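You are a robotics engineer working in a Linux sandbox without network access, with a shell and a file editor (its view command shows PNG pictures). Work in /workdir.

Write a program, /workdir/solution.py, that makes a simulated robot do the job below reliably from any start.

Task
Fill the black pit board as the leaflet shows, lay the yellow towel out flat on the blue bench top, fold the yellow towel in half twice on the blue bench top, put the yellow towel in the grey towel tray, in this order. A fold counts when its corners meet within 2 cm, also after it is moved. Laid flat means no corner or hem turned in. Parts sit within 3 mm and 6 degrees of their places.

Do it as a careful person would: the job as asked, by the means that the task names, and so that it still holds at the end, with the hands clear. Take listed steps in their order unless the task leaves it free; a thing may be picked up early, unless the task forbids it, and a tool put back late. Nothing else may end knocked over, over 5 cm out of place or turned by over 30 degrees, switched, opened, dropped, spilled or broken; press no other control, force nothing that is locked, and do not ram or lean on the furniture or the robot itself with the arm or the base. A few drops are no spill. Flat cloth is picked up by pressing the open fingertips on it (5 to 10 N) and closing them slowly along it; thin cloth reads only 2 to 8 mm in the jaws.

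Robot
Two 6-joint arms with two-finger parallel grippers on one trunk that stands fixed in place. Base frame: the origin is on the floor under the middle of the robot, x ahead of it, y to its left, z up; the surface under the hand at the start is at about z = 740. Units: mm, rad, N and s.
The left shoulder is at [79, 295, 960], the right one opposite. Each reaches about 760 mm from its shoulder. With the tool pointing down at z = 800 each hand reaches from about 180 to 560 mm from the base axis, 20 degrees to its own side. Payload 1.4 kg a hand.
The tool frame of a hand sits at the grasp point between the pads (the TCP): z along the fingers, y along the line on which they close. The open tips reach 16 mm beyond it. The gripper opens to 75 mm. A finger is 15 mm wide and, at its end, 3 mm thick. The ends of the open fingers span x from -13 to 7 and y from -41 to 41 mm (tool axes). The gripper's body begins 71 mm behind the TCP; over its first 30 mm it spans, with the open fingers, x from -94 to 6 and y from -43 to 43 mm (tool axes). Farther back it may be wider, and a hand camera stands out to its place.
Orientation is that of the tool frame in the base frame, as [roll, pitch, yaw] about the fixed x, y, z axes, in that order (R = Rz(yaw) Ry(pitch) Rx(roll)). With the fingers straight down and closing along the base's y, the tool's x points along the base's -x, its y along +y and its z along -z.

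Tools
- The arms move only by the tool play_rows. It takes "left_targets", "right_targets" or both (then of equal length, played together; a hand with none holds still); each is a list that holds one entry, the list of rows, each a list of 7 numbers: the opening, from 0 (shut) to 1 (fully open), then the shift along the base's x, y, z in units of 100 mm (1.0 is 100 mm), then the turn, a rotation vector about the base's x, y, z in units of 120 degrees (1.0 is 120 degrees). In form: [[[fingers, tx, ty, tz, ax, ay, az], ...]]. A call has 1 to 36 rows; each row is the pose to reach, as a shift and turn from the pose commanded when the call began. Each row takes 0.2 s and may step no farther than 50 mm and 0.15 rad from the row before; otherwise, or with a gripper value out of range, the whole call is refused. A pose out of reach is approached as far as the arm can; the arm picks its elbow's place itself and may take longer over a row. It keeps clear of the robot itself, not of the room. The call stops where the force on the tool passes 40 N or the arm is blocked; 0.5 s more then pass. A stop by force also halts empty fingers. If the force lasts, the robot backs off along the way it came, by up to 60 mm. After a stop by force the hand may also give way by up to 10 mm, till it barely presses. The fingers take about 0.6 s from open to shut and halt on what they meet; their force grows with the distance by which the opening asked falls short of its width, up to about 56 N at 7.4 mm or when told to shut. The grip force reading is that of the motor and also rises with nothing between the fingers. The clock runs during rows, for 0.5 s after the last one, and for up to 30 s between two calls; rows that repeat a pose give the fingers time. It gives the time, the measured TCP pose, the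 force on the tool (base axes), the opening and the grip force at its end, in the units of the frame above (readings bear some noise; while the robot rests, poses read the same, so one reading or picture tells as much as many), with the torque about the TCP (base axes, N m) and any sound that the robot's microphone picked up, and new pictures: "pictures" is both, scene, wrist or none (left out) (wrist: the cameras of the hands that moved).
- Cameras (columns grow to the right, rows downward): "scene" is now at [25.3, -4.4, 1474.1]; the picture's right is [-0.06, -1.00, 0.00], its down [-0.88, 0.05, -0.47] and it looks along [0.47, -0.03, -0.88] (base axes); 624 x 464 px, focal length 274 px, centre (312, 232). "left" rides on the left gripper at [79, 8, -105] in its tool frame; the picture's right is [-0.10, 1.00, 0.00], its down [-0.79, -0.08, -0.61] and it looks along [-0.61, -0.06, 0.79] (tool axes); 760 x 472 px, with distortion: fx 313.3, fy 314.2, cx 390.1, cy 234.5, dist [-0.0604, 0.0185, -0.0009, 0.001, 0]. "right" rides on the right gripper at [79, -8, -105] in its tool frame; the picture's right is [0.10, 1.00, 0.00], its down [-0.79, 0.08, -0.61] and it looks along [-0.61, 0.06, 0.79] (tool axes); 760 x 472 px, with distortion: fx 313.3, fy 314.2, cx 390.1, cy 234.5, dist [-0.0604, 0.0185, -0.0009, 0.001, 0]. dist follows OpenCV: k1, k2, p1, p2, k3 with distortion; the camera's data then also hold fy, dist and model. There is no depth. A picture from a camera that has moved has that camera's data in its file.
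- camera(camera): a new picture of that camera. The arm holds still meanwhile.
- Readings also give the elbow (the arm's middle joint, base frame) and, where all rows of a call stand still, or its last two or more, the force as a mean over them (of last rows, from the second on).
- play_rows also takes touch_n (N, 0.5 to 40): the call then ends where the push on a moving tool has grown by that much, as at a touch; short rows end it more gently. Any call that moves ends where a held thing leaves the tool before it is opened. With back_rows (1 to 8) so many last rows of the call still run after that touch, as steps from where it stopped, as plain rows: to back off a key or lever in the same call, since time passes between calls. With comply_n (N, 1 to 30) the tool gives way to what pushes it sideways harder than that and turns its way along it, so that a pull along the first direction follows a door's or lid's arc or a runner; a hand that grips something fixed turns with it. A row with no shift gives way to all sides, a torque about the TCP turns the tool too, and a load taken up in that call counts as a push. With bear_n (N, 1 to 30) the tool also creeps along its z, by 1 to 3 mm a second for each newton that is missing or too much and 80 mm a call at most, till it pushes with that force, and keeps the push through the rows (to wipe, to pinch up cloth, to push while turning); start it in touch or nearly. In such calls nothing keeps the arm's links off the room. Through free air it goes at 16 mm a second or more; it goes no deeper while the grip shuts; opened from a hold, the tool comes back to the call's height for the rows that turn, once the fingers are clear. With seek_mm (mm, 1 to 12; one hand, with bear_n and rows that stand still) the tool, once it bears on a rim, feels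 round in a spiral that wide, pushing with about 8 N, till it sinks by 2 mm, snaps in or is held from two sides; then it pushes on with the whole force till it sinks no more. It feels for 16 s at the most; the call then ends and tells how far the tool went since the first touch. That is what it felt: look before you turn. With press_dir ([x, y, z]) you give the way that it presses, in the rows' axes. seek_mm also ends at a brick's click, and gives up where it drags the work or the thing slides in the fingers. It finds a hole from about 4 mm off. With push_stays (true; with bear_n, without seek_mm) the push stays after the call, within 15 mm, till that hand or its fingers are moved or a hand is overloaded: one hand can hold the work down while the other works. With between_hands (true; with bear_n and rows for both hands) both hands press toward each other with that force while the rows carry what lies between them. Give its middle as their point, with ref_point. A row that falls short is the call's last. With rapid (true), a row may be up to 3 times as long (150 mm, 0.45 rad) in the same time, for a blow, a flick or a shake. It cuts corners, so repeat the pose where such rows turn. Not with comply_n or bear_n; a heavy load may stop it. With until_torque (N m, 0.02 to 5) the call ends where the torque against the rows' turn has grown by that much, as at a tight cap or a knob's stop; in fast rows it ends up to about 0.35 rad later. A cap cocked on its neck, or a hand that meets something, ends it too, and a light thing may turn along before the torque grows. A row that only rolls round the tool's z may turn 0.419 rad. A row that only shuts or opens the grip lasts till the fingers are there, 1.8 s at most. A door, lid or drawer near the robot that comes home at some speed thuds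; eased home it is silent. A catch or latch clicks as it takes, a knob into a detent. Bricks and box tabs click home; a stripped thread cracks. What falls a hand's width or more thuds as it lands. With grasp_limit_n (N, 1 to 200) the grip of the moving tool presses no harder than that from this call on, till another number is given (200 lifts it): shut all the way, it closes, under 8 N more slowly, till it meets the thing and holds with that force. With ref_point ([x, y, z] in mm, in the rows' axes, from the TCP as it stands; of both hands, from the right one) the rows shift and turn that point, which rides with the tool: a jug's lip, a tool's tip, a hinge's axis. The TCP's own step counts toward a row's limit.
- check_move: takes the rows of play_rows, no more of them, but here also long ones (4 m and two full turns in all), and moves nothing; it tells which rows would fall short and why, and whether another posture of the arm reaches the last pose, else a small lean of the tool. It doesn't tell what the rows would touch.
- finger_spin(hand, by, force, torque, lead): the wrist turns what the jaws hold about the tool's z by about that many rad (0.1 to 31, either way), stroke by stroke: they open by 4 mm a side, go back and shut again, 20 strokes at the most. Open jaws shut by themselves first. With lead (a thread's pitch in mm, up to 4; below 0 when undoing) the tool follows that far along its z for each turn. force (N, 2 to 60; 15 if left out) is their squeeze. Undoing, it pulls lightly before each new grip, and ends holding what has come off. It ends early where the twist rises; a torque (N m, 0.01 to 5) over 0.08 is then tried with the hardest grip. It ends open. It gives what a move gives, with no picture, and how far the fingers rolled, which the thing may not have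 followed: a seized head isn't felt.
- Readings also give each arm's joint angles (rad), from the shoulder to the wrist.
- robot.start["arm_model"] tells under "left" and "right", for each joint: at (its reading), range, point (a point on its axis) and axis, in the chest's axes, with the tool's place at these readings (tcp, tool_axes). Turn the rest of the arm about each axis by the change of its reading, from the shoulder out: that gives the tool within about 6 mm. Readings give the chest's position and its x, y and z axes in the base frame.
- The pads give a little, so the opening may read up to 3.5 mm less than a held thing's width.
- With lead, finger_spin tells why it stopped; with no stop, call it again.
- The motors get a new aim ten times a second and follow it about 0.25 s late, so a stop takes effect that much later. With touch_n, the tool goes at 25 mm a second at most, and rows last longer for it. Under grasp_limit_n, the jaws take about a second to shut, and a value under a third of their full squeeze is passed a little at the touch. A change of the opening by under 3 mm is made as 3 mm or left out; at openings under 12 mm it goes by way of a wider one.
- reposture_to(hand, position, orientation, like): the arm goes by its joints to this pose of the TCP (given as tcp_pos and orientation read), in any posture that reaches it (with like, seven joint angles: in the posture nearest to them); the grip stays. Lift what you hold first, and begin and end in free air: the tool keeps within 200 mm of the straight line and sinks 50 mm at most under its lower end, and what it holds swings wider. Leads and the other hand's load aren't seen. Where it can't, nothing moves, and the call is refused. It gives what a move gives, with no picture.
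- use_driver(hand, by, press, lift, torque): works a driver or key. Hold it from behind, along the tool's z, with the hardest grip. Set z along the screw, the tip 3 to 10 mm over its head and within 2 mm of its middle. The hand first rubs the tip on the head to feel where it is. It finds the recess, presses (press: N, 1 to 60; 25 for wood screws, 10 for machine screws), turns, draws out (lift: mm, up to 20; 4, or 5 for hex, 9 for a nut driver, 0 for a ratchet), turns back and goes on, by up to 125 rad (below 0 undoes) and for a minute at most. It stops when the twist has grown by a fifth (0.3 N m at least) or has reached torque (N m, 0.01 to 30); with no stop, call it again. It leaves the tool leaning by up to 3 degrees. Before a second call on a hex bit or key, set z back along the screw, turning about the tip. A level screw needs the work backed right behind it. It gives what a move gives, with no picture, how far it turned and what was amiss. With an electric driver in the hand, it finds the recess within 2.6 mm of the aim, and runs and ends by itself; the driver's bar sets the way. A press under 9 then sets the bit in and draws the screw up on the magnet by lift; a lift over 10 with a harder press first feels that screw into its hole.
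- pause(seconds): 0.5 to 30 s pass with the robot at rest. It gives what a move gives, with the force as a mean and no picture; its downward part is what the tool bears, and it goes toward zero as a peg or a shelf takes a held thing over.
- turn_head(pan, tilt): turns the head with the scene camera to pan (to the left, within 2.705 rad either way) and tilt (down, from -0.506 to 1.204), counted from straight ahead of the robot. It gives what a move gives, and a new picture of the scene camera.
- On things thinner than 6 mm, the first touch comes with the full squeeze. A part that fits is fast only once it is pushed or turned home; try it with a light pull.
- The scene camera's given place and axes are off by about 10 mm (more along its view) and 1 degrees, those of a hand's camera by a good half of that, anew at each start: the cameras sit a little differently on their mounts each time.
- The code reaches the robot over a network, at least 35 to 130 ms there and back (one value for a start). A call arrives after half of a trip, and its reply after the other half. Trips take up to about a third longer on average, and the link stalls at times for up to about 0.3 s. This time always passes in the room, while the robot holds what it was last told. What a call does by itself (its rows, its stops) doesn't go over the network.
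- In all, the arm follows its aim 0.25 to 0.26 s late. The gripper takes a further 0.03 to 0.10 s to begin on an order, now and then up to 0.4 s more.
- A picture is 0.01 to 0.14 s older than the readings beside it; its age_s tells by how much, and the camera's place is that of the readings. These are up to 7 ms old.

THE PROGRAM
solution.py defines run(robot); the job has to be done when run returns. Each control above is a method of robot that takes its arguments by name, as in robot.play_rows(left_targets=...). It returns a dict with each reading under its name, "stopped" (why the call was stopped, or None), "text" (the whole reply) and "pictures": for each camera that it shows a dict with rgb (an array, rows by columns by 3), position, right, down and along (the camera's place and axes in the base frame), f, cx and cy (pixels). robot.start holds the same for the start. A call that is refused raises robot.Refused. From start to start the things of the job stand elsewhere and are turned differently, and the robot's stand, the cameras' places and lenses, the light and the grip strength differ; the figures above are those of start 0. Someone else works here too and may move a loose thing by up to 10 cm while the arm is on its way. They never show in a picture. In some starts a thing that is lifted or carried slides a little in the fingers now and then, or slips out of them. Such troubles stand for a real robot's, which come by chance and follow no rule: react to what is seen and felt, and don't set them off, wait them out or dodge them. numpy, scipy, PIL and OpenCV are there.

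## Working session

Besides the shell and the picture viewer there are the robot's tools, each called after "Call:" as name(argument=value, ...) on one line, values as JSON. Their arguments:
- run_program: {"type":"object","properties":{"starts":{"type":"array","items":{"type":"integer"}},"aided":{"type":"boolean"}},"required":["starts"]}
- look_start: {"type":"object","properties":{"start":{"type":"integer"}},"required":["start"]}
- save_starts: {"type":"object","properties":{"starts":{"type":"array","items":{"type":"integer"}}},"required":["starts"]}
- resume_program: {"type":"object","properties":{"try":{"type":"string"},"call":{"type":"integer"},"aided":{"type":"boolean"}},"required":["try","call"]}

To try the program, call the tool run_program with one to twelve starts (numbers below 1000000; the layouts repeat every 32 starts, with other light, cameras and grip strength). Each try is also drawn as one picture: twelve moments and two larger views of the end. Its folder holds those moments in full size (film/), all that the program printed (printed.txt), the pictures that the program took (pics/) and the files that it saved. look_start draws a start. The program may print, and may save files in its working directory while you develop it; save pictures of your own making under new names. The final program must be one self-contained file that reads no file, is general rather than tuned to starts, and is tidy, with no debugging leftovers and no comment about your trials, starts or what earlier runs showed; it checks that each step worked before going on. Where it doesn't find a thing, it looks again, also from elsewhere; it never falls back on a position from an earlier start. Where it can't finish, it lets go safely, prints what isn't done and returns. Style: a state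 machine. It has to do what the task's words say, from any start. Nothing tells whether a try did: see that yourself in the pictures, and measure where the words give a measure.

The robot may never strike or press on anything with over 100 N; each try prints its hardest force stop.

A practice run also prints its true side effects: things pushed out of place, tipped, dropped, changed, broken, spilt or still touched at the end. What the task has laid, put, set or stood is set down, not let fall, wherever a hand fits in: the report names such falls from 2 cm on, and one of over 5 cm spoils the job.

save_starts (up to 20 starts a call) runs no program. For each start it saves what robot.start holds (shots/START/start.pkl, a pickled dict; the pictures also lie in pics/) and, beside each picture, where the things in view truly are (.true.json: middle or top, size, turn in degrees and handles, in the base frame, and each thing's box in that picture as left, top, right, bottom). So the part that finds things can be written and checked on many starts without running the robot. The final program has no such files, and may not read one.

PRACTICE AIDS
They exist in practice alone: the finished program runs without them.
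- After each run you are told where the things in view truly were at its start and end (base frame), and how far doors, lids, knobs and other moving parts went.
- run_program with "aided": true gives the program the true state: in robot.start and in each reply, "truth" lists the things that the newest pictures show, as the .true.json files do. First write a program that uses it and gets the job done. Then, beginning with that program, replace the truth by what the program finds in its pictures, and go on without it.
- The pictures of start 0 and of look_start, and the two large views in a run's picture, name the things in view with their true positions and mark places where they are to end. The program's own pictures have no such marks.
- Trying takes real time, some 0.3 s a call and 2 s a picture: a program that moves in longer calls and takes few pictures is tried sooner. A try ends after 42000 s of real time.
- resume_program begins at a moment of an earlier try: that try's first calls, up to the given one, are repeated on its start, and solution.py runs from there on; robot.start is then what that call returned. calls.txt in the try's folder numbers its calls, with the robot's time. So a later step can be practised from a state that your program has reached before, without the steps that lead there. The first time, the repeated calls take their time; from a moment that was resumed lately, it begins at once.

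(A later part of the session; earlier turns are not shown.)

```bash
cd /workdir; cat src/45_finding.py; cat dev/sub.py dev/build.sh; sed -n 1,107p src/10_geometry.py | grep -E "^def |^[A-Z]|^class|^import|^from"
```

```text
# ---------------------------------------------------------------- finding things on the bench

TONE_WEIGHTS = np.array([0.7, 1.0, 1.0], np.float32)


def unhidden(view, things):
    """The mask of the pixels in which none of the things stands before the bench."""
    v, u = np.mgrid[1 : view.size[1] : 3, 1 : view.size[0] : 3]
    rays = view.rays(np.dstack([u, v])).reshape(-1, 3)
    free = (np.isinf(first_hit(things, view.eye, rays)[0]) & (rays[:, 2] < -0.2)).reshape(u.shape)
    free = cv2.erode(free.astype(np.float32), np.ones((3, 3)))
    return cv2.resize(free, tuple(view.size), interpolation=cv2.INTER_LINEAR)


def bench_tone(view, free):
    """The tone of the bench top in this picture."""
    grid = np.mgrid[300:820:8, -460:420:8, 0:1].reshape(3, -1).T + [0, 0, BENCH]
    uv = view.project(grid)
    uv = uv[view.shows(uv) & ((grid - view.eye) @ view.T[:3, 2] > 30)].round().astype(int)
    tones = view.tones[uv[:, 1], uv[:, 0]][free[uv[:, 1], uv[:, 0]] > 0.5]
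    blueness = tones[:, 2] - tones[:, 1]
    if len(tones) < 50:
        return tone(BENCH_BLUE)
    return np.median(tones[abs(blueness - np.percentile(blueness, 85)) < 0.06], axis=0)


class Plan:
    """What a picture shows of a level rectangle, seen from straight above: x runs down the rows, y along them."""

    def __init__(self, view, low, high, z, cell):
        self.low, self.z, self.cell = np.array(low[:2], float), z, cell
        x, y = np.mgrid[low[0] : high[0] : cell, low[1] : high[1] : cell]
        self.points = np.dstack([x, y, np.full(x.shape, z)])
        self.uv = view.project(self.points)
        self.seen = view.shows(self.uv, 1) & ((self.points - view.eye) @ view.T[:3, 2] > 30)
        self.view = view

    def of(self, image):
        return self.view.sample(image, self.uv)

    def point(self, row, column):
        return np.r_[self.low + self.cell * np.array([row, column]), self.z]


def stencil(thing, turn, cell):
    """How a thing differs from the bench when seen from above, and the cells that count."""
    n = int(thing.radius / cell) + 4
    x, y = np.mgrid[-n : n + 1, -n : n + 1] * cell
    eye = np.array([0, 0, BENCH + 5000])
    rays = unit(np.dstack([x, y, np.full(x.shape, BENCH)]).reshape(-1, 3) - eye)
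    tones = first_hit([(thing.solids, thing.at([0, 0], turn))], eye, rays)[2].reshape(x.shape + (3,))
    window = cv2.dilate((~np.isnan(tones[..., 0])).astype(np.float32), np.ones((5, 5)))
    difference = np.nan_to_num(tones - tone(BENCH_BLUE)).astype(np.float32) * TONE_WEIGHTS
    return cv2.GaussianBlur(difference, (0, 0), 0.8), window


def likely_spots(view, thing, free, low, high, count=4):
    """Resting poses at which the colours match a thing's; (score, pose) pairs, the best first."""
    cell = 6.0 if thing.radius > 100 else 3.0
    rim = thing.radius + 5 * cell
    plan = Plan(view, np.array(low[:2]) - rim, np.array(high[:2]) + rim, BENCH + thing.height / 2, cell)
    towel = cv2.dilate(cv2.erode(yellow(view).astype(np.float32), np.ones((5, 5))), np.ones((11, 11)))
    valid = (plan.of(free * (towel < 0.5)) > 0.5) * plan.seen.astype(np.float32)
    found = (plan.of(view.tones) - bench_tone(view, free)).astype(np.float32) * TONE_WEIGHTS * valid[..., None]
    power = (found**2).sum(2)
    turns = [0.0] if thing.radius < 30 else np.arange(0, thing.period - 0.01, rad(10))
    scores = []
    for turn in turns:
        wanted, window = stencil(thing, turn, cell)
        own = (wanted**2).sum(2)
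        common = cv2.matchTemplate(found, wanted, cv2.TM_CCORR)
        total = cv2.matchTemplate(np.dstack([power, valid]), np.dstack([window, own]), cv2.TM_CCORR)
        scores.append(2 * common / (total + 0.3 * own.sum()))
    best, which = np.max(scores, axis=0), np.argmax(scores, axis=0)
    half, spots = len(window) // 2, []
    for _ in range(count):
        row, column = np.unravel_index(best.argmax(), best.shape)
        if best[row, column] > 0.25:
            spots.append((best[row, column], thing.at(plan.point(row + half, column + half), turns[which[row, column]])))
        cv2.circle(best, (int(column), int(row)), int(min(thing.radius * 1.5, 50) / cell), 0, -1)
    return spots


def resting_fit(view, thing, T, either_way=True):
    """Fit a thing that rests on the bench near T; a pen may lie the other way round."""
    place, turn = thing.spot(T)
    spread, turns = [15, 15, 2, 0.7, 0.7, 15], np.radians([-4, 0, 4])
    if isinstance(thing, Pen):
        spread, turns = [1, 15, 15, 15, 1.0, 0.5], np.r_[turns, turns + math.pi] if either_way else turns
    if isinstance(thing, Ring):
        turns = np.arange(0, thing.period - 0.01, rad(15))
    reach = min(60, (32 if isinstance(thing, Pen) else 14) * view.focal[0] / norm(place - view.eye))
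    guesses = slide(view, thing.solids, [thing.at(place, turn + t) for t in turns], reach, BENCH_BLUE)
    fits = []
    for _, guess in guesses[:3] or [(0, T)]:
        middle = view.on_plane(view.project(thing.middle(guess)), BENCH + thing.height / 2)
        start = thing.at(middle, thing.spot(guess)[1])
        fits.append(Fit([view], thing.solids, start, spread, reaches=(6, 4, 3, 2), behind=BENCH_BLUE))
    return max(fits, key=lambda fit: fit.share)


class Scene:
    """What is known of the bench and the things on it."""

    def __init__(self):
        self.bench, self.leaflet = Thing("bench", BENCH_TOP), Thing("leaflet", leaflet_solids())
        self.board, self.tray = Thing("pit board", board_solids()), Thing("tray", tray_solids(), 180)
        self.towel, self.heap, self.parts = None, None, kit()

    def seated(self):
        return [part for part in self.parts if part.seat is not None]

    def things(self, *but):
        """All that has been seen, as (solids, pose) pairs."""
        for part in self.seated():
            part.T = self.board.T @ part.seat
        known = [self.board, self.tray, self.leaflet, self.heap, *self.parts]
        return [(DECK, pose())] + [(t.solids, t.T) for t in known if t and t.T is not None and t not in but]

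    def obstacles(self, *but):
        walls = [] if self.bench.T is None else [(WALLS, self.bench.T)]
        things = [(TRAY_WALLS if solids is self.tray.solids else solids, T) for solids, T in self.things(*but)]
        return things + [(PLATFORM + HEAD_POLE, pose())] + walls

    def bounds(self):
        return self.bench.T[:2, 3] - BENCH_HALF, self.bench.T[:2, 3] + BENCH_HALF

    def open_bench(self, view, *but):
        """The mask of the pixels that should show bare bench."""
        free = unhidden(view, view.things + self.things(*but))
        v, u = np.mgrid[1 : view.size[1] : 3, 1 : view.size[0] : 3]
        on_top = (abs(view.on_plane(np.dstack([u, v]), BENCH) - self.bench.T[:3, 3])[..., :2] < BENCH_HALF).all(2)
        return free * cv2.resize(cv2.erode(on_top.astype(np.float32), np.ones((3, 3))), tuple(view.size))

    def find_bench(self, view):
        """Find the bench top; gives the view's pose, set right by that level rectangle and the robot's deck."""
        bare, view = view.among([(SHOULDERS, pose())]), view.among(self.things() + [(PLATFORM, pose())])
        free = unhidden(view, view.things)
        blue = norm((view.tones - bench_tone(view, free))[..., 1:], axis=2) < 0.13
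        mask = cv2.morphologyEx((blue & (free > 0.5)).astype(np.uint8), cv2.MORPH_OPEN, np.ones((5, 5)))
        rim = max(cv2.findContours(mask, cv2.RETR_EXTERNAL, cv2.CHAIN_APPROX_NONE)[0], key=len, default=[])
        if len(rim) < 400:
            raise Trouble("the bench top is not to be seen")
        hull, cut = cv2.convexHull(rim), cv2.erode(free, np.ones((21, 21))) < 0.5
        outer = [p for p in rim[:, 0].tolist() if cv2.pointPolygonTest(hull, p, True) < 1.5 and not cut[p[1], p[0]]]
        rays, seen = view.rays(outer), view.on_plane(rim[:, 0], BENCH)
        guess = pose([seen[:, 0].max() - BENCH_HALF[0], (seen[:, 1].max() + seen[:, 1].min()) / 2, BENCH])

        def misses(d):
            T = nudged(guess, d)
            eye, along = apply(inv(T), view.eye), rays @ T[:3, :3]
            outside = (abs(eye - along * eye[2] / along[:, 2:])[:, :2] - BENCH_HALF).max(1)
            return np.r_[outside / 3, d[2] / 10, d[3:] / rad(0.5)]

        rough = nudged(guess, least_squares(misses, np.zeros(6), loss="soft_l1", x_scale="jac").x)
        fit = Fit([view], BENCH_TOP, rough, [5, 5, 5, 0.3, 0.3, 0.3], reaches=(3, 2), behind=(120, 120, 120))
        if fit.share < 0.4:
            raise Trouble("the bench's edges are unclear")
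        levelled = pose(UP * BENCH) @ inv(fit.T) @ view.T
        bare.T = pose(at_height(view.eye, levelled[2, 3]), levelled[:3, :3])
        deck = Fit([bare], DECK, pose(), [12, 12, 0.1, 0.03, 0.03, 0.03], None, (10, 8, 5, 3, 2), (110, 110, 110))
        T = shifted(bare.T, -deck.T[:3, 3])
        self.bench.T = pose(at_height(T[:3, 3] - levelled[:3, 3], BENCH))
        return T

    def find(self, view, thing, near=None, within=130, least=0.6):
        """Look for a resting thing in a view, all over the bench or near a point; gives its outline's fit."""
        but = [thing, *self.seated()] if thing is self.board else [thing]
        low, high = self.bounds() if near is None else (near[:2] - within, near[:2] + within)
        spots = likely_spots(view, thing, self.open_bench(view, *but), low, high, 6 if thing is self.tray else 3)
        if near is not None:
            spots.sort(key=lambda spot: norm(thing.spot(spot[1])[0] - near) / 400 - spot[0])
        turns = (0, math.pi / 2) if thing is self.tray else (0,)
        for _, T in spots:
            fits = [resting_fit(view.among(self.things(*but)), thing, T @ pose(R=rz(turn))) for turn in turns]
            fit = max(fits, key=lambda fit: fit.share)
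            if fit.share > least and fit.count > 20:
                return fit
        return None

    def find_leaflet(self, view):
        view, solids = view.among(self.things(self.leaflet)), self.leaflet.solids
        behind = self.board.spot()[0] + [250, 0, 0]
        guesses = [pose(behind + [0, y, 0], rz(rad(turn))) for y in (-160, 0, 160) for turn in (-8, 0, 8)]
        fit = resting_fit(view, self.leaflet, slide(view, solids, guesses, 50, BENCH_BLUE)[0][1])
        if fit.share < 0.4:
            raise Trouble("the leaflet is not to be seen")
        self.leaflet.T = fit.T

    def find_towel(self, view):
        """Note the towel's rim, and where it is in the way as a heap."""
        self.towel, self.heap = Patch.seen(view, *self.bounds()), None
        if self.towel:
            foot, top = self.towel.rim - self.towel.middle, UP * 65
            sectors = [np.vstack([s, 0.6 * s + top, 0 * top, top]) for s in np.array_split(0.9 * foot, 24)]
            self.heap = Thing("towel", [Solid(sector) for sector in sectors])
            self.heap.T = pose(self.towel.middle)

    def glimpse(self, view, parts):
        """Note the likeliest place of each part; a closer look has to confirm it."""
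        for part in parts:
            part.T = None
        free, taken = self.open_bench(view), []
        spots = [(*spot, part) for part in parts for spot in likely_spots(view, part, free, *self.bounds())]
        for score, T, part in sorted(spots, key=lambda spot: -spot[0]):
            balls = placed(T, part.balls)
            if score > 0.35 and part.T is None and all(gap_between(balls, other) > -8 for other in taken):
                part.T = T
                taken.append(balls)
def sub(f,a,b):
    f='/workdir/'+f;s=open(f).read();assert s.count(a)==1,(f,s.count(a),a);open(f,'w').write(s.replace(a,b))
def span(f,a,b,new):
    """replace from the start of a up to the start of b"""
    f='/workdir/'+f;s=open(f).read();assert s.count(a)==1,(f,s.count(a),a);i=s.index(a);j=s.index(b,i+1) if b else len(s);open(f,'w').write(s[:i]+new+s[j:])
#!/bin/bash
# build.sh [dev files...] : concatenates src (+ dev additions) into solution.py
cd /workdir
python - "$@" <<'P'
import glob,sys
parts=[open(f).read().strip('\n') for f in sorted(glob.glob('src/[0-9]*.py'))+sys.argv[1:]]
open('solution.py','w').write('\n\n\n'.join(parts)+'\n')
compile(open('solution.py').read(),'solution.py','exec')
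P
import collections
import copy
import itertools
import math
import cv2
import numpy as np
from scipy.ndimage import gaussian_filter1d, maximum_filter1d
from scipy.optimize import least_squares
from scipy.sparse.csgraph import shortest_path
from scipy.spatial import ConvexHull
from scipy.spatial.distance import cdist
from scipy.spatial.transform import Rotation
BENCH = 740.0
BENCH_HALF = np.array([350.0, 650.0])
SIDE = {"left": 1, "right": -1}
OTHER = {"left": "right", "right": "left"}
UP = np.array([0.0, 0.0, 1.0])
class Trouble(Exception):
def rx(a):
def ry(a):
def rz(a):
def rotm(vector):
def rotvec(R):
def pose(p=(0, 0, 0), R=None):
def apply(T, points):
def shifted(T, by):
def nudged(T, d):
def offset(A, B):
def unit(v):
def wrap(angle, period=2 * math.pi):
def bearing(v):
def level(angle):
def at_height(p, z):
def tool(p, heading, lean=0.0):
```

```bash
cd /workdir; cat src/70_parts.py
```

```text
# ---------------------------------------------------------------- handling the parts

PAD = np.array([-1.5, 0.0, 9.5])
PLAY = 12.0
SQUEEZE = 45
LEANS = range(-20, 41, 10)


Style = collections.namedtuple("Style", "lean skew roll grip", defaults=(0, 0, 0))
Style.__doc__ = "How to take a part: the hand's lean, turn off the part's axis and roll about it; which grip of a pen."


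def holding(point, heading, lean, floor=-math.inf, roll=0.0, width=0.0):
    """The tool pose with the pads at a point, or as near over it as the fingertips stay above a floor."""
    T = pose(point, rz(heading) @ rx(roll) @ ry(math.pi - lean)) @ pose(-PAD)
    lowest = apply(T, [[x, y * width / 2, 16.2] for x in (-5.5, 6.5) for y in (-1, 1)])[:, 2].min()
    return shifted(T, UP * max(0.0, floor - lowest))


def grasps(part, T, style):
    """Tool poses for taking a part that rests at T."""
    turn = part.spot(T)[1] + rad(style.skew)
    if isinstance(part, Pen):
        point = apply(T, [0, 0, part.grips[style.grip]])
        return [holding(point, turn, rad(style.lean), point[2] - part.width / 2 + 1.5, rad(style.roll), part.width)]
    headings = turn + np.radians(np.arange(90, 450, 60 if part.period < rad(90) else 20))
    return [holding(T[:3, 3], heading, rad(style.lean), T[2, 3] + part.flange + 2) for heading in headings]


def makeshift_styles(part):
    """All ways to take a part just to move it, and what each costs."""
    if isinstance(part, Pen):
        styles = itertools.product((-15, 0, 15, 30), (0, 180), (0, -12, 12, -22, 22, -32, 32), (0, 1))
    else:
        styles = itertools.product(range(-45, 46, 5), (0, -15, 15, 30))
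    styles = [Style(*style) for style in styles]
    return {s: abs(s.lean - 15) / 30 + abs(wrap(s.skew, 180)) / 15 + abs(s.roll) / 10 for s in styles}


def resting_hold(part, style):
    """A part's pose in the hand that has taken it off the bench."""
    T = part.at([0, 0], 0)
    return inv(grasps(part, T, style)[0]) @ T


def upright_hold(part, lean, side=1):
    """A part's pose in the hand that seats it. A pen is gripped across its clip's direction."""
    if isinstance(part, Pen):
        return inv(holding([0, 0, part.grips[1]], side * rad(90), rad(lean)))
    return resting_hold(part, Style(lean))


def hands_apart(part, giving, taking):
    """The gap between two hands that hold one part so."""
    return gap_between(*(placed(inv(hold), hand_balls(part.width + 2 * PLAY)) for hold in (giving, taking)))


def fitting_styles(part, leans):
    """The ways to take a part after which it can be seated with one of these leans, and what each costs."""
    if isinstance(part, Ring):
        return {Style(lean): cost for lean, cost in leans.items()}
    styles = {}
    for style in [Style(lean, skew) for lean in LEANS for skew in (0, 180)]:
        gaps = {lean: hands_apart(part, resting_hold(part, style), upright_hold(part, lean)) for lean in leans}
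        styles[style] = abs(style.lean - 15) / 20 + min(leans[lean] + crowding(gaps[lean]) for lean in leans)
    return styles


class Handler:
    """Takes the parts off the bench and seats them on the board."""

    def __init__(self, mover):
        self.mover, self.rig, self.scene, self.arms = mover, mover.rig, mover.scene, mover.arms

    def cheapest(self, arm, choices, clearance, width, rise):
        """The best of some (cost, tool pose, ...) choices that the arm can come down to from `rise` above."""

        def tightness(choice):
            return crowding(min(clearance(shifted(choice[1], UP * z), width, True, False) for z in (0, rise / 2, rise)))

        choices = [(c[0] + max(strain(arm, c[1]), strain(arm, shifted(c[1], UP * rise))), *c[1:]) for c in choices]
        return least_costly(choices, tightness)

    def seating(self, arm, part, hold):
        """The best (cost, tool pose, the part's pose on the board) for a part that is held so, or None."""
        board, choices = self.scene.board, []
        taken = [other.seat[:3, 3] for other in self.scene.seated()]
        for seat, turn in itertools.product(part.seats, range(0, 360, 15)):
            if all(norm(seat - other) > 10 for other in taken):
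                place = pose(seat, rz(rad(turn)))
                unlike = isinstance(part, Ring) and abs(wrap(rad(turn), part.period)) > 0.01
                far_first = 8 - norm(apply(board.T, seat) - shoulder(arm.hand)) / 100
                choices.append((0.8 * unlike + far_first, board.T @ place @ inv(hold), place))
        return self.cheapest(arm, choices, self.mover.room(arm, part, other=False), part.width + 9, part.depth + 22)

    def seating_leans(self, part):
        """The arm that is to seat a part, and what each lean of its hand costs there."""
        for arm in self.by_nearness(self.scene.board.middle()):
            seatings = {lean: self.seating(arm, part, upright_hold(part, lean)) for lean in LEANS}
            costs = {lean: best[0] + abs(lean - 15) / 20 for lean, best in seatings.items() if best}
            if costs:
                return arm, costs
        raise Trouble(f"the place of the {part.name} is out of reach")

    def by_nearness(self, point):
        return sorted(self.arms.values(), key=lambda arm: norm(point - shoulder(arm.hand)))

    def best_grasp(self, arm, part, styles, T=None):
        """The best (cost, tool pose, style) for taking a part, given what each style costs later, or None."""
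        choices = [
            (cost + arm.distance(G) / 6, G, style)
            for style, cost in styles.items()
            for G in grasps(part, part.T if T is None else T, style)
        ]
        for but in ((part,), (part, self.scene.heap)):
            best = self.cheapest(arm, choices, self.mover.room(arm, *but, other=False), part.width + PLAY, 40)
            if best:
                return best
        return None

    def recognise(self, view, part, close=False):
        """Update a resting part's pose from a hand's picture; tells whether it was seen."""
        fit = resting_fit(view.among(self.scene.things(part)), part, part.T, not close)
        if not close and (fit.share < 0.75 or fit.count < 30):
            other = self.scene.find(view, part, part.spot()[0], least=0.45)
            fit = other if other and other.share > fit.share else fit
        if fit.share < 0.4 or fit.count < 25:
            return False
        part.T = fit.T
        return True

    def confirm(self, part, first):
        """Get a close look at a resting part, with a certain arm if that can; tells whether it is there."""
        for arm, distances in ((first, (230, 280, 340)), (first, (400, 330, 460)), (self.mover.other(first), (300, 400))):
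            view = self.mover.look_at(arm, part.middle(), distances)
            if view and self.recognise(view, part):
                return True
        part.T = None
        return False

    def inspect(self, part, first):
        """Make sure where a part rests; if it is not where it was seen, the hands' cameras search the bench."""
        if part.T is not None and self.confirm(part, first):
            return
        middle = self.scene.bench.T[1, 3]
        spots = [np.array([x, middle + y, BENCH]) for x in (200, 520) for y in (420, 140, -140, -420)]
        for spot in sorted(spots, key=lambda spot: abs(spot[1] - first.T[1, 3]) + spot[0]):
            view = self.mover.look_at(self.by_nearness(spot)[0], spot, (380, 320, 460))
            fit = view and self.scene.find(view, part, least=0.45)
            if fit:
                part.T = fit.T
                if self.confirm(part, first):
                    return
        raise Trouble(f"the {part.name} is nowhere to be seen")

    def fetch(self, part):
        """Get a part into the hand that is to seat it; gives that arm."""
        seater, leans = self.seating_leans(part)
        picker = self.mover.other(seater) if isinstance(part, Pen) else seater
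        styles = fitting_styles(part, leans)
        self.inspect(part, picker)
        if not self.best_grasp(picker, part, styles):
            self.bring_nearer(part, picker, styles)
        self.pick(picker, part, styles)
        if picker is not seater:
            self.hand_over(picker, seater, leans)
        return seater

    def bring_nearer(self, part, picker, styles):
        """Move a part to where it can be taken in one of the styles."""
        anyhow = makeshift_styles(part)
        for arm in self.by_nearness(part.middle()):
            if self.best_grasp(arm, part, anyhow):
                self.pick(arm, part, anyhow)
                self.put_aside(arm, lambda T: self.best_grasp(picker, part, styles, T))
                return self.inspect(part, picker)
        raise Trouble(f"the {part.name} cannot be taken where it lies")

    def hover(self, arm, part, styles):
        """Get over a resting part and see that it is still there; gives the pose for taking it."""
        for _ in range(4):
            best = self.best_grasp(arm, part, styles)
            if not best:
                raise Trouble(f"the {part.name} cannot be taken where it lies")
            before = part.middle()
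            self.mover.travel(arm, shifted(best[1], UP * 40), margin=20)
            if not self.recognise(self.rig.hand_view(arm), part, close=True):
                self.inspect(part, arm)
            elif norm(part.middle() - before) < 14:
                return min(grasps(part, part.T, best[2]), key=lambda G: strides(G, best[1]))
        raise Trouble(f"the {part.name} does not keep still")

    def pick(self, arm, part, styles):
        """Take a part off the bench in one of the styles."""
        arm.opening = part.width + PLAY + 8
        grasp = self.hover(arm, part, styles)
        arm.opening = part.width + PLAY
        self.rig.settle({arm: shifted(grasp, UP * 22)}, tries=1)
        self.rig.settle({arm: shifted(grasp, UP * 6)}, tries=1, speed=0.3)
        self.rig.settle({arm: grasp}, within=1.5, tries=2, speed=0.2)
        self.take(arm, part)
        self.rig.straight({arm: shifted(arm.T, UP * 25)}, 0.3)
        self.check_hold(arm)

    def take(self, arm, part):
        """Shut the jaws on a part, which they set square between them."""
        self.rig.grip({arm: 0}, grasp_limit_n=SQUEEZE)
        hold = inv(arm.T) @ part.T
        axis = hold[:3, 2]
        hold = pose(hold[:3, 3], rotm(np.cross(axis, unit(axis * [1, 0, 1]))) @ hold[:3, :3])
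        gripped = apply(hold, [0, 0, (PAD - hold[:3, 3]) @ hold[:3, 2]])
        arm.held, arm.hold = part, shifted(hold, [0, -gripped[1], 0])
        self.check_hold(arm)

    def check_hold(self, arm):
        part = arm.held
        part.T = arm.T @ arm.hold
        if not part.width - 5 < arm.width < part.width + 6.5:
            arm.held, part.T = None, part.at(*part.spot())
            raise Trouble(f"the {part.name} is not in the jaws")

    def refit_hold(self, arm, view, only_slips=False):
        """Measure how the part sits in the jaws. A pen that stands in them is seen end on: only slips show."""
        part, fits = arm.held, []
        view, pad = view.among(self.scene.things(part)), arm.T @ pose(PAD)
        solids = [moved(solid, pose(-PAD) @ arm.hold) for solid in part.solids]
        least = 0.5
        if only_slips:
            least = max(0.75, Fit([view], solids, pad, [0.2] * 6, reaches=(3, 2), behind=BENCH_BLUE).share + 0.3)
        for shift, tip in ((0, 0), (5, 0), (0, 8), (0, -8)) if least < 1 else ():
            T = pad @ pose([0, 0, shift], ry(rad(tip)))
            fits.append(Fit([view], solids, T, [3, 0.5, 3, 1, 5, 1], pad, (14, 8, 5, 3, 2), BENCH_BLUE))
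            if fits[-1].share > 0.8:
                break
        best = max(fits, key=lambda fit: fit.count, default=None)
        if best and best.share > least and best.count > 25:
            arm.hold = inv(arm.T) @ best.T @ pose(-PAD) @ arm.hold
        self.check_hold(arm)

    def meeting(self, giver, taker, leans):
        """The best (cost, giver's pose, taker's pose, taker's hold) for passing a pen on, low over the bench."""
        part, choices = giver.held, []
        backs = {giver: pose([0, 0, -50]), taker: pose([0, 0, -part.clear - 12])}
        holds = [(cost, upright_hold(part, lean, side)) for lean, cost in leans.items() for side in (1, -1)]
        holds = [(cost + crowding(hands_apart(part, giver.hold, hold), 1.0), hold) for cost, hold in holds]
        turns = Rotation.random(1500, random_state=0).as_matrix()
        turns = turns[turns[:, 2, 2] < 0.2]
        places = itertools.cycle(itertools.product((300, 370), (-120, -40, 40), (830, 870, 930, 1000)))
        for R, place in zip(turns, places):
            G = pose(place, R)
            own = strain(giver, G) + (place[2] - 830) / 60 + giver.distance(G) / 8
            for cost, hold in sorted(holds, key=lambda entry: entry[0])[:4] if own < 10 else ():
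                T = G @ giver.hold @ inv(hold)
                apart = strain(taker, T @ backs[taker]) + strain(giver, G @ backs[giver])
                choices.append((own + cost + max(strain(taker, T), apart), G, T, hold))
        rooms = {arm: self.mover.room(arm, other=False) for arm in (giver, taker)}

        def tightness(choice):
            G, T, wide = choice[1], choice[2], part.width + 2 * PLAY
            around = [rooms[a](P @ back, wide) for a, P in ((giver, G), (taker, T)) for back in (pose(), backs[a])]
            arms = gap_between(giver.balls(G, wide, False), taker.balls(T, wide))
            return crowding(min(around) - 12) + crowding(arms, 1.0)

        return least_costly(choices, tightness)

    def hand_over(self, giver, taker, leans):
        """Pass a pen to the other hand, which takes it from its upper end."""
        part = giver.held
        self.refit_hold(giver, self.rig.hand_view(giver))
        best = self.meeting(giver, taker, leans)
        if not best:
            raise Trouble(f"the hands cannot meet to pass the {part.name}")
        hold, taker.opening = best[3], part.width + 2 * PLAY
        self.mover.travel(giver, best[1], margin=20)
        self.refit_hold(giver, self.rig.hand_view(giver))
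        self.mover.travel(taker, part.T @ inv(hold) @ pose([0, 0, -part.clear - 12]), margin=20)
        for back in (part.clear - 25, 20, 0):
            self.check_hold(giver)
            view = self.rig.hand_view(taker).among(self.scene.things(part) + gripper(giver.T, giver.width))
            guess = slide(view, part.solids, [part.T], 30, BENCH_BLUE)[:1] or [(0, part.T)]
            fit = Fit([view], part.solids, guess[0][1], [4, 4, 4, 1.5, 1.5, 1.5], part.T, behind=BENCH_BLUE)
            part.T = fit.T if fit.share > 0.5 and fit.count > 25 else part.T
            self.rig.settle({taker: part.T @ inv(hold) @ pose([0, 0, -back])}, 1.5, 1 if back else 2, 0.3)
        self.take(taker, part)
        self.rig.grip({giver: part.width + 2 * PLAY}, grasp_limit_n=200)
        giver.held = None
        self.rig.straight({giver: giver.T @ pose([0, 0, -50])}, 0.5)
        self.check_hold(taker)
        self.mover.step_aside(giver)

    def lower(self, arm, goal):
        """Let the held part down in steps, as the soft joints lag; gives how far above the goal it stays."""
        for _ in range(8):
            height = arm.T[2, 3] - goal[2, 3]
            if height < 1.5 or arm.force[2] > 5:
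                break
            self.rig.settle({arm: shifted(goal, UP * max(height - 14, -1.5))}, tries=1, speed=0.2)
        return arm.T[2, 3] - goal[2, 3]

    def let_go(self, arm, rise):
        part, arm.held = arm.held, None
        self.rig.grip({arm: part.width + 9}, grasp_limit_n=200)
        self.rig.settle({arm: shifted(arm.T, UP * rise)}, within=10, tries=2)

    def put_aside(self, arm, suits=lambda T: True):
        """Set the part in the jaws down on a free spot of the bench; a pen as flat as the hand allows."""
        part, choices = arm.held, []
        low, high = self.scene.bounds()
        slants = (0, 20, 40, 60) if isinstance(part, Pen) else (0,)
        for x, y, turn, slant in itertools.product(range(250, 480, 45), range(-280, 281, 70), range(0, 360, 30), slants):
            if x > low[0] + part.radius + 15 and low[1] + 100 < y < high[1] - 100:
                T = part.at([x, y], rad(turn))
                if isinstance(part, Pen):
                    T = T @ pose(R=ry(rad(-slant)) @ rz(-bearing(arm.hold[2, :2])))
                choices.append((abs(x - 340) / 100 + abs(y) / 150 + slant / 2, T @ inv(arm.hold), T))
        clearance, things = self.mover.room(arm, other=False), self.scene.obstacles(part)

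        def tightness(choice):
            room = min(clearance(choice[1], part.width + 9, True, False), gap(placed(choice[2], part.balls), things) - 25)
            return crowding(room) if room < 3 or suits(choice[2]) else math.inf

        choices = [(c + max(strain(arm, G), strain(arm, shifted(G, UP * 40))), G, T) for c, G, T in choices]
        best = least_costly(choices, tightness)
        if not best:
            raise Trouble(f"there is no free spot for the {part.name}")
        self.mover.travel(arm, shifted(best[1], UP * 25), margin=20)
        self.lower(arm, best[1])
        part.T = part.at(*part.spot(best[2]))
        self.let_go(arm, 50)

    def sight_seat(self, arm):
        """Look at the board and at the part in the jaws, in one picture; tells whether the board was seen."""
        view = self.rig.hand_view(arm)
        self.check_hold(arm)
        fit = self.mover.refit_board(view, reach=0) or self.mover.refit_board(view, reach=50)
        if fit:
            self.scene.board.T = fit.T
        self.refit_hold(arm, view, isinstance(arm.held, Pen))
        return fit is not None

    def over_seat(self, arm, place, height):
        return self.scene.board.T @ shifted(place, UP * height) @ inv(arm.hold)

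    def approach_seat(self, arm):
        """Carry the part in the jaws to above its place, wherever the board is by then; gives that place."""
        part, board = arm.held, self.scene.board
        for _ in range(4):
            best = self.seating(arm, part, arm.hold)
            if not best:
                raise Trouble(f"the {part.name} cannot be seated as it is held")
            self.mover.travel(arm, self.over_seat(arm, best[2], part.depth + 40), margin=20)
            if not self.sight_seat(arm):
                self.mover.find_board(arm)
            elif norm(part.T[:2, 3] - (board.T @ best[2])[:2, 3]) < 20:
                return best[2]
        raise Trouble("the board does not keep still")

    def insert(self, arm, place, feel):
        """Line the part up over its place and let it down, feeling round if need be; tells whether it went home."""
        part = arm.held
        for height in (14, 9, 7, 7, 7):
            self.rig.settle({arm: self.over_seat(arm, place, part.depth + height)}, tries=1, speed=0.35)
            if not self.sight_seat(arm):
                return False
            miss = (inv(self.scene.board.T @ place) @ part.T)[:3, 3] - UP * part.depth
            if norm(miss[:2]) < 1.0 and miss[2] < 13:
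                break
        home = self.over_seat(arm, place, 0)
        if self.lower(arm, home) > 6 and feel:
            self.rig.press([arm], 6, 2, seek_mm=5)
            self.rig.ease_off(arm)
            self.lower(arm, home)
        self.check_hold(arm)
        return arm.T[2, 3] - home[2, 3] < 6

    def seat(self, arm):
        """Set the part in the jaws on its peg or into its tube, and let go."""
        part = arm.held
        for attempt in range(4):
            place = self.approach_seat(arm)
            if self.insert(arm, place, attempt > 0):
                part.seat = place
                return self.let_go(arm, part.clear)
            self.rig.lift([arm], part.depth + 20)
        raise Trouble(f"the {part.name} did not go home")

    def at_home(self, view, part):
        """How much of a seated part's outline shows where it should; None if too little of it is in sight."""
        view = view.among(self.scene.things(part))
        crisp = [solid for solid in part.solids if not solid.shiny]
        fit = Fit([view], crisp, part.T, [1, 1, 1, 2, 2, 20], reaches=(4, 3, 2), behind=BENCH_BLUE)
        return fit.share if len(fit.edges[0][3]) > 14 else None

    def astray(self, parts):
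        """Those of the parts, thought seated, that no view of the board shows in their places."""
        board, doubts = self.scene.board, {part: [] for part in parts}
        arm = self.by_nearness(board.middle())[0]
        self.mover.find_board(arm)
        seen_from = []
        for T in self.mover.viewpoints(arm, board.middle(), (260, 320, 380), margin=50):
            if doubts and len(seen_from) < 4 and all(strides(T, other) > 4 for other in seen_from):
                seen_from.append(T)
                self.mover.travel(arm, T)
                view = self.rig.hand_view(arm)
                fit = self.mover.refit_board(view)
                if fit:
                    board.T = fit.T
                    shares = {part: self.at_home(view, part) for part in doubts}
                    doubts = {part: doubts[part] + [s] * (s is not None) for part, s in shares.items() if (s or 0) < 0.4}
        return [part for part, shares in doubts.items() if len(shares) > 1]
```

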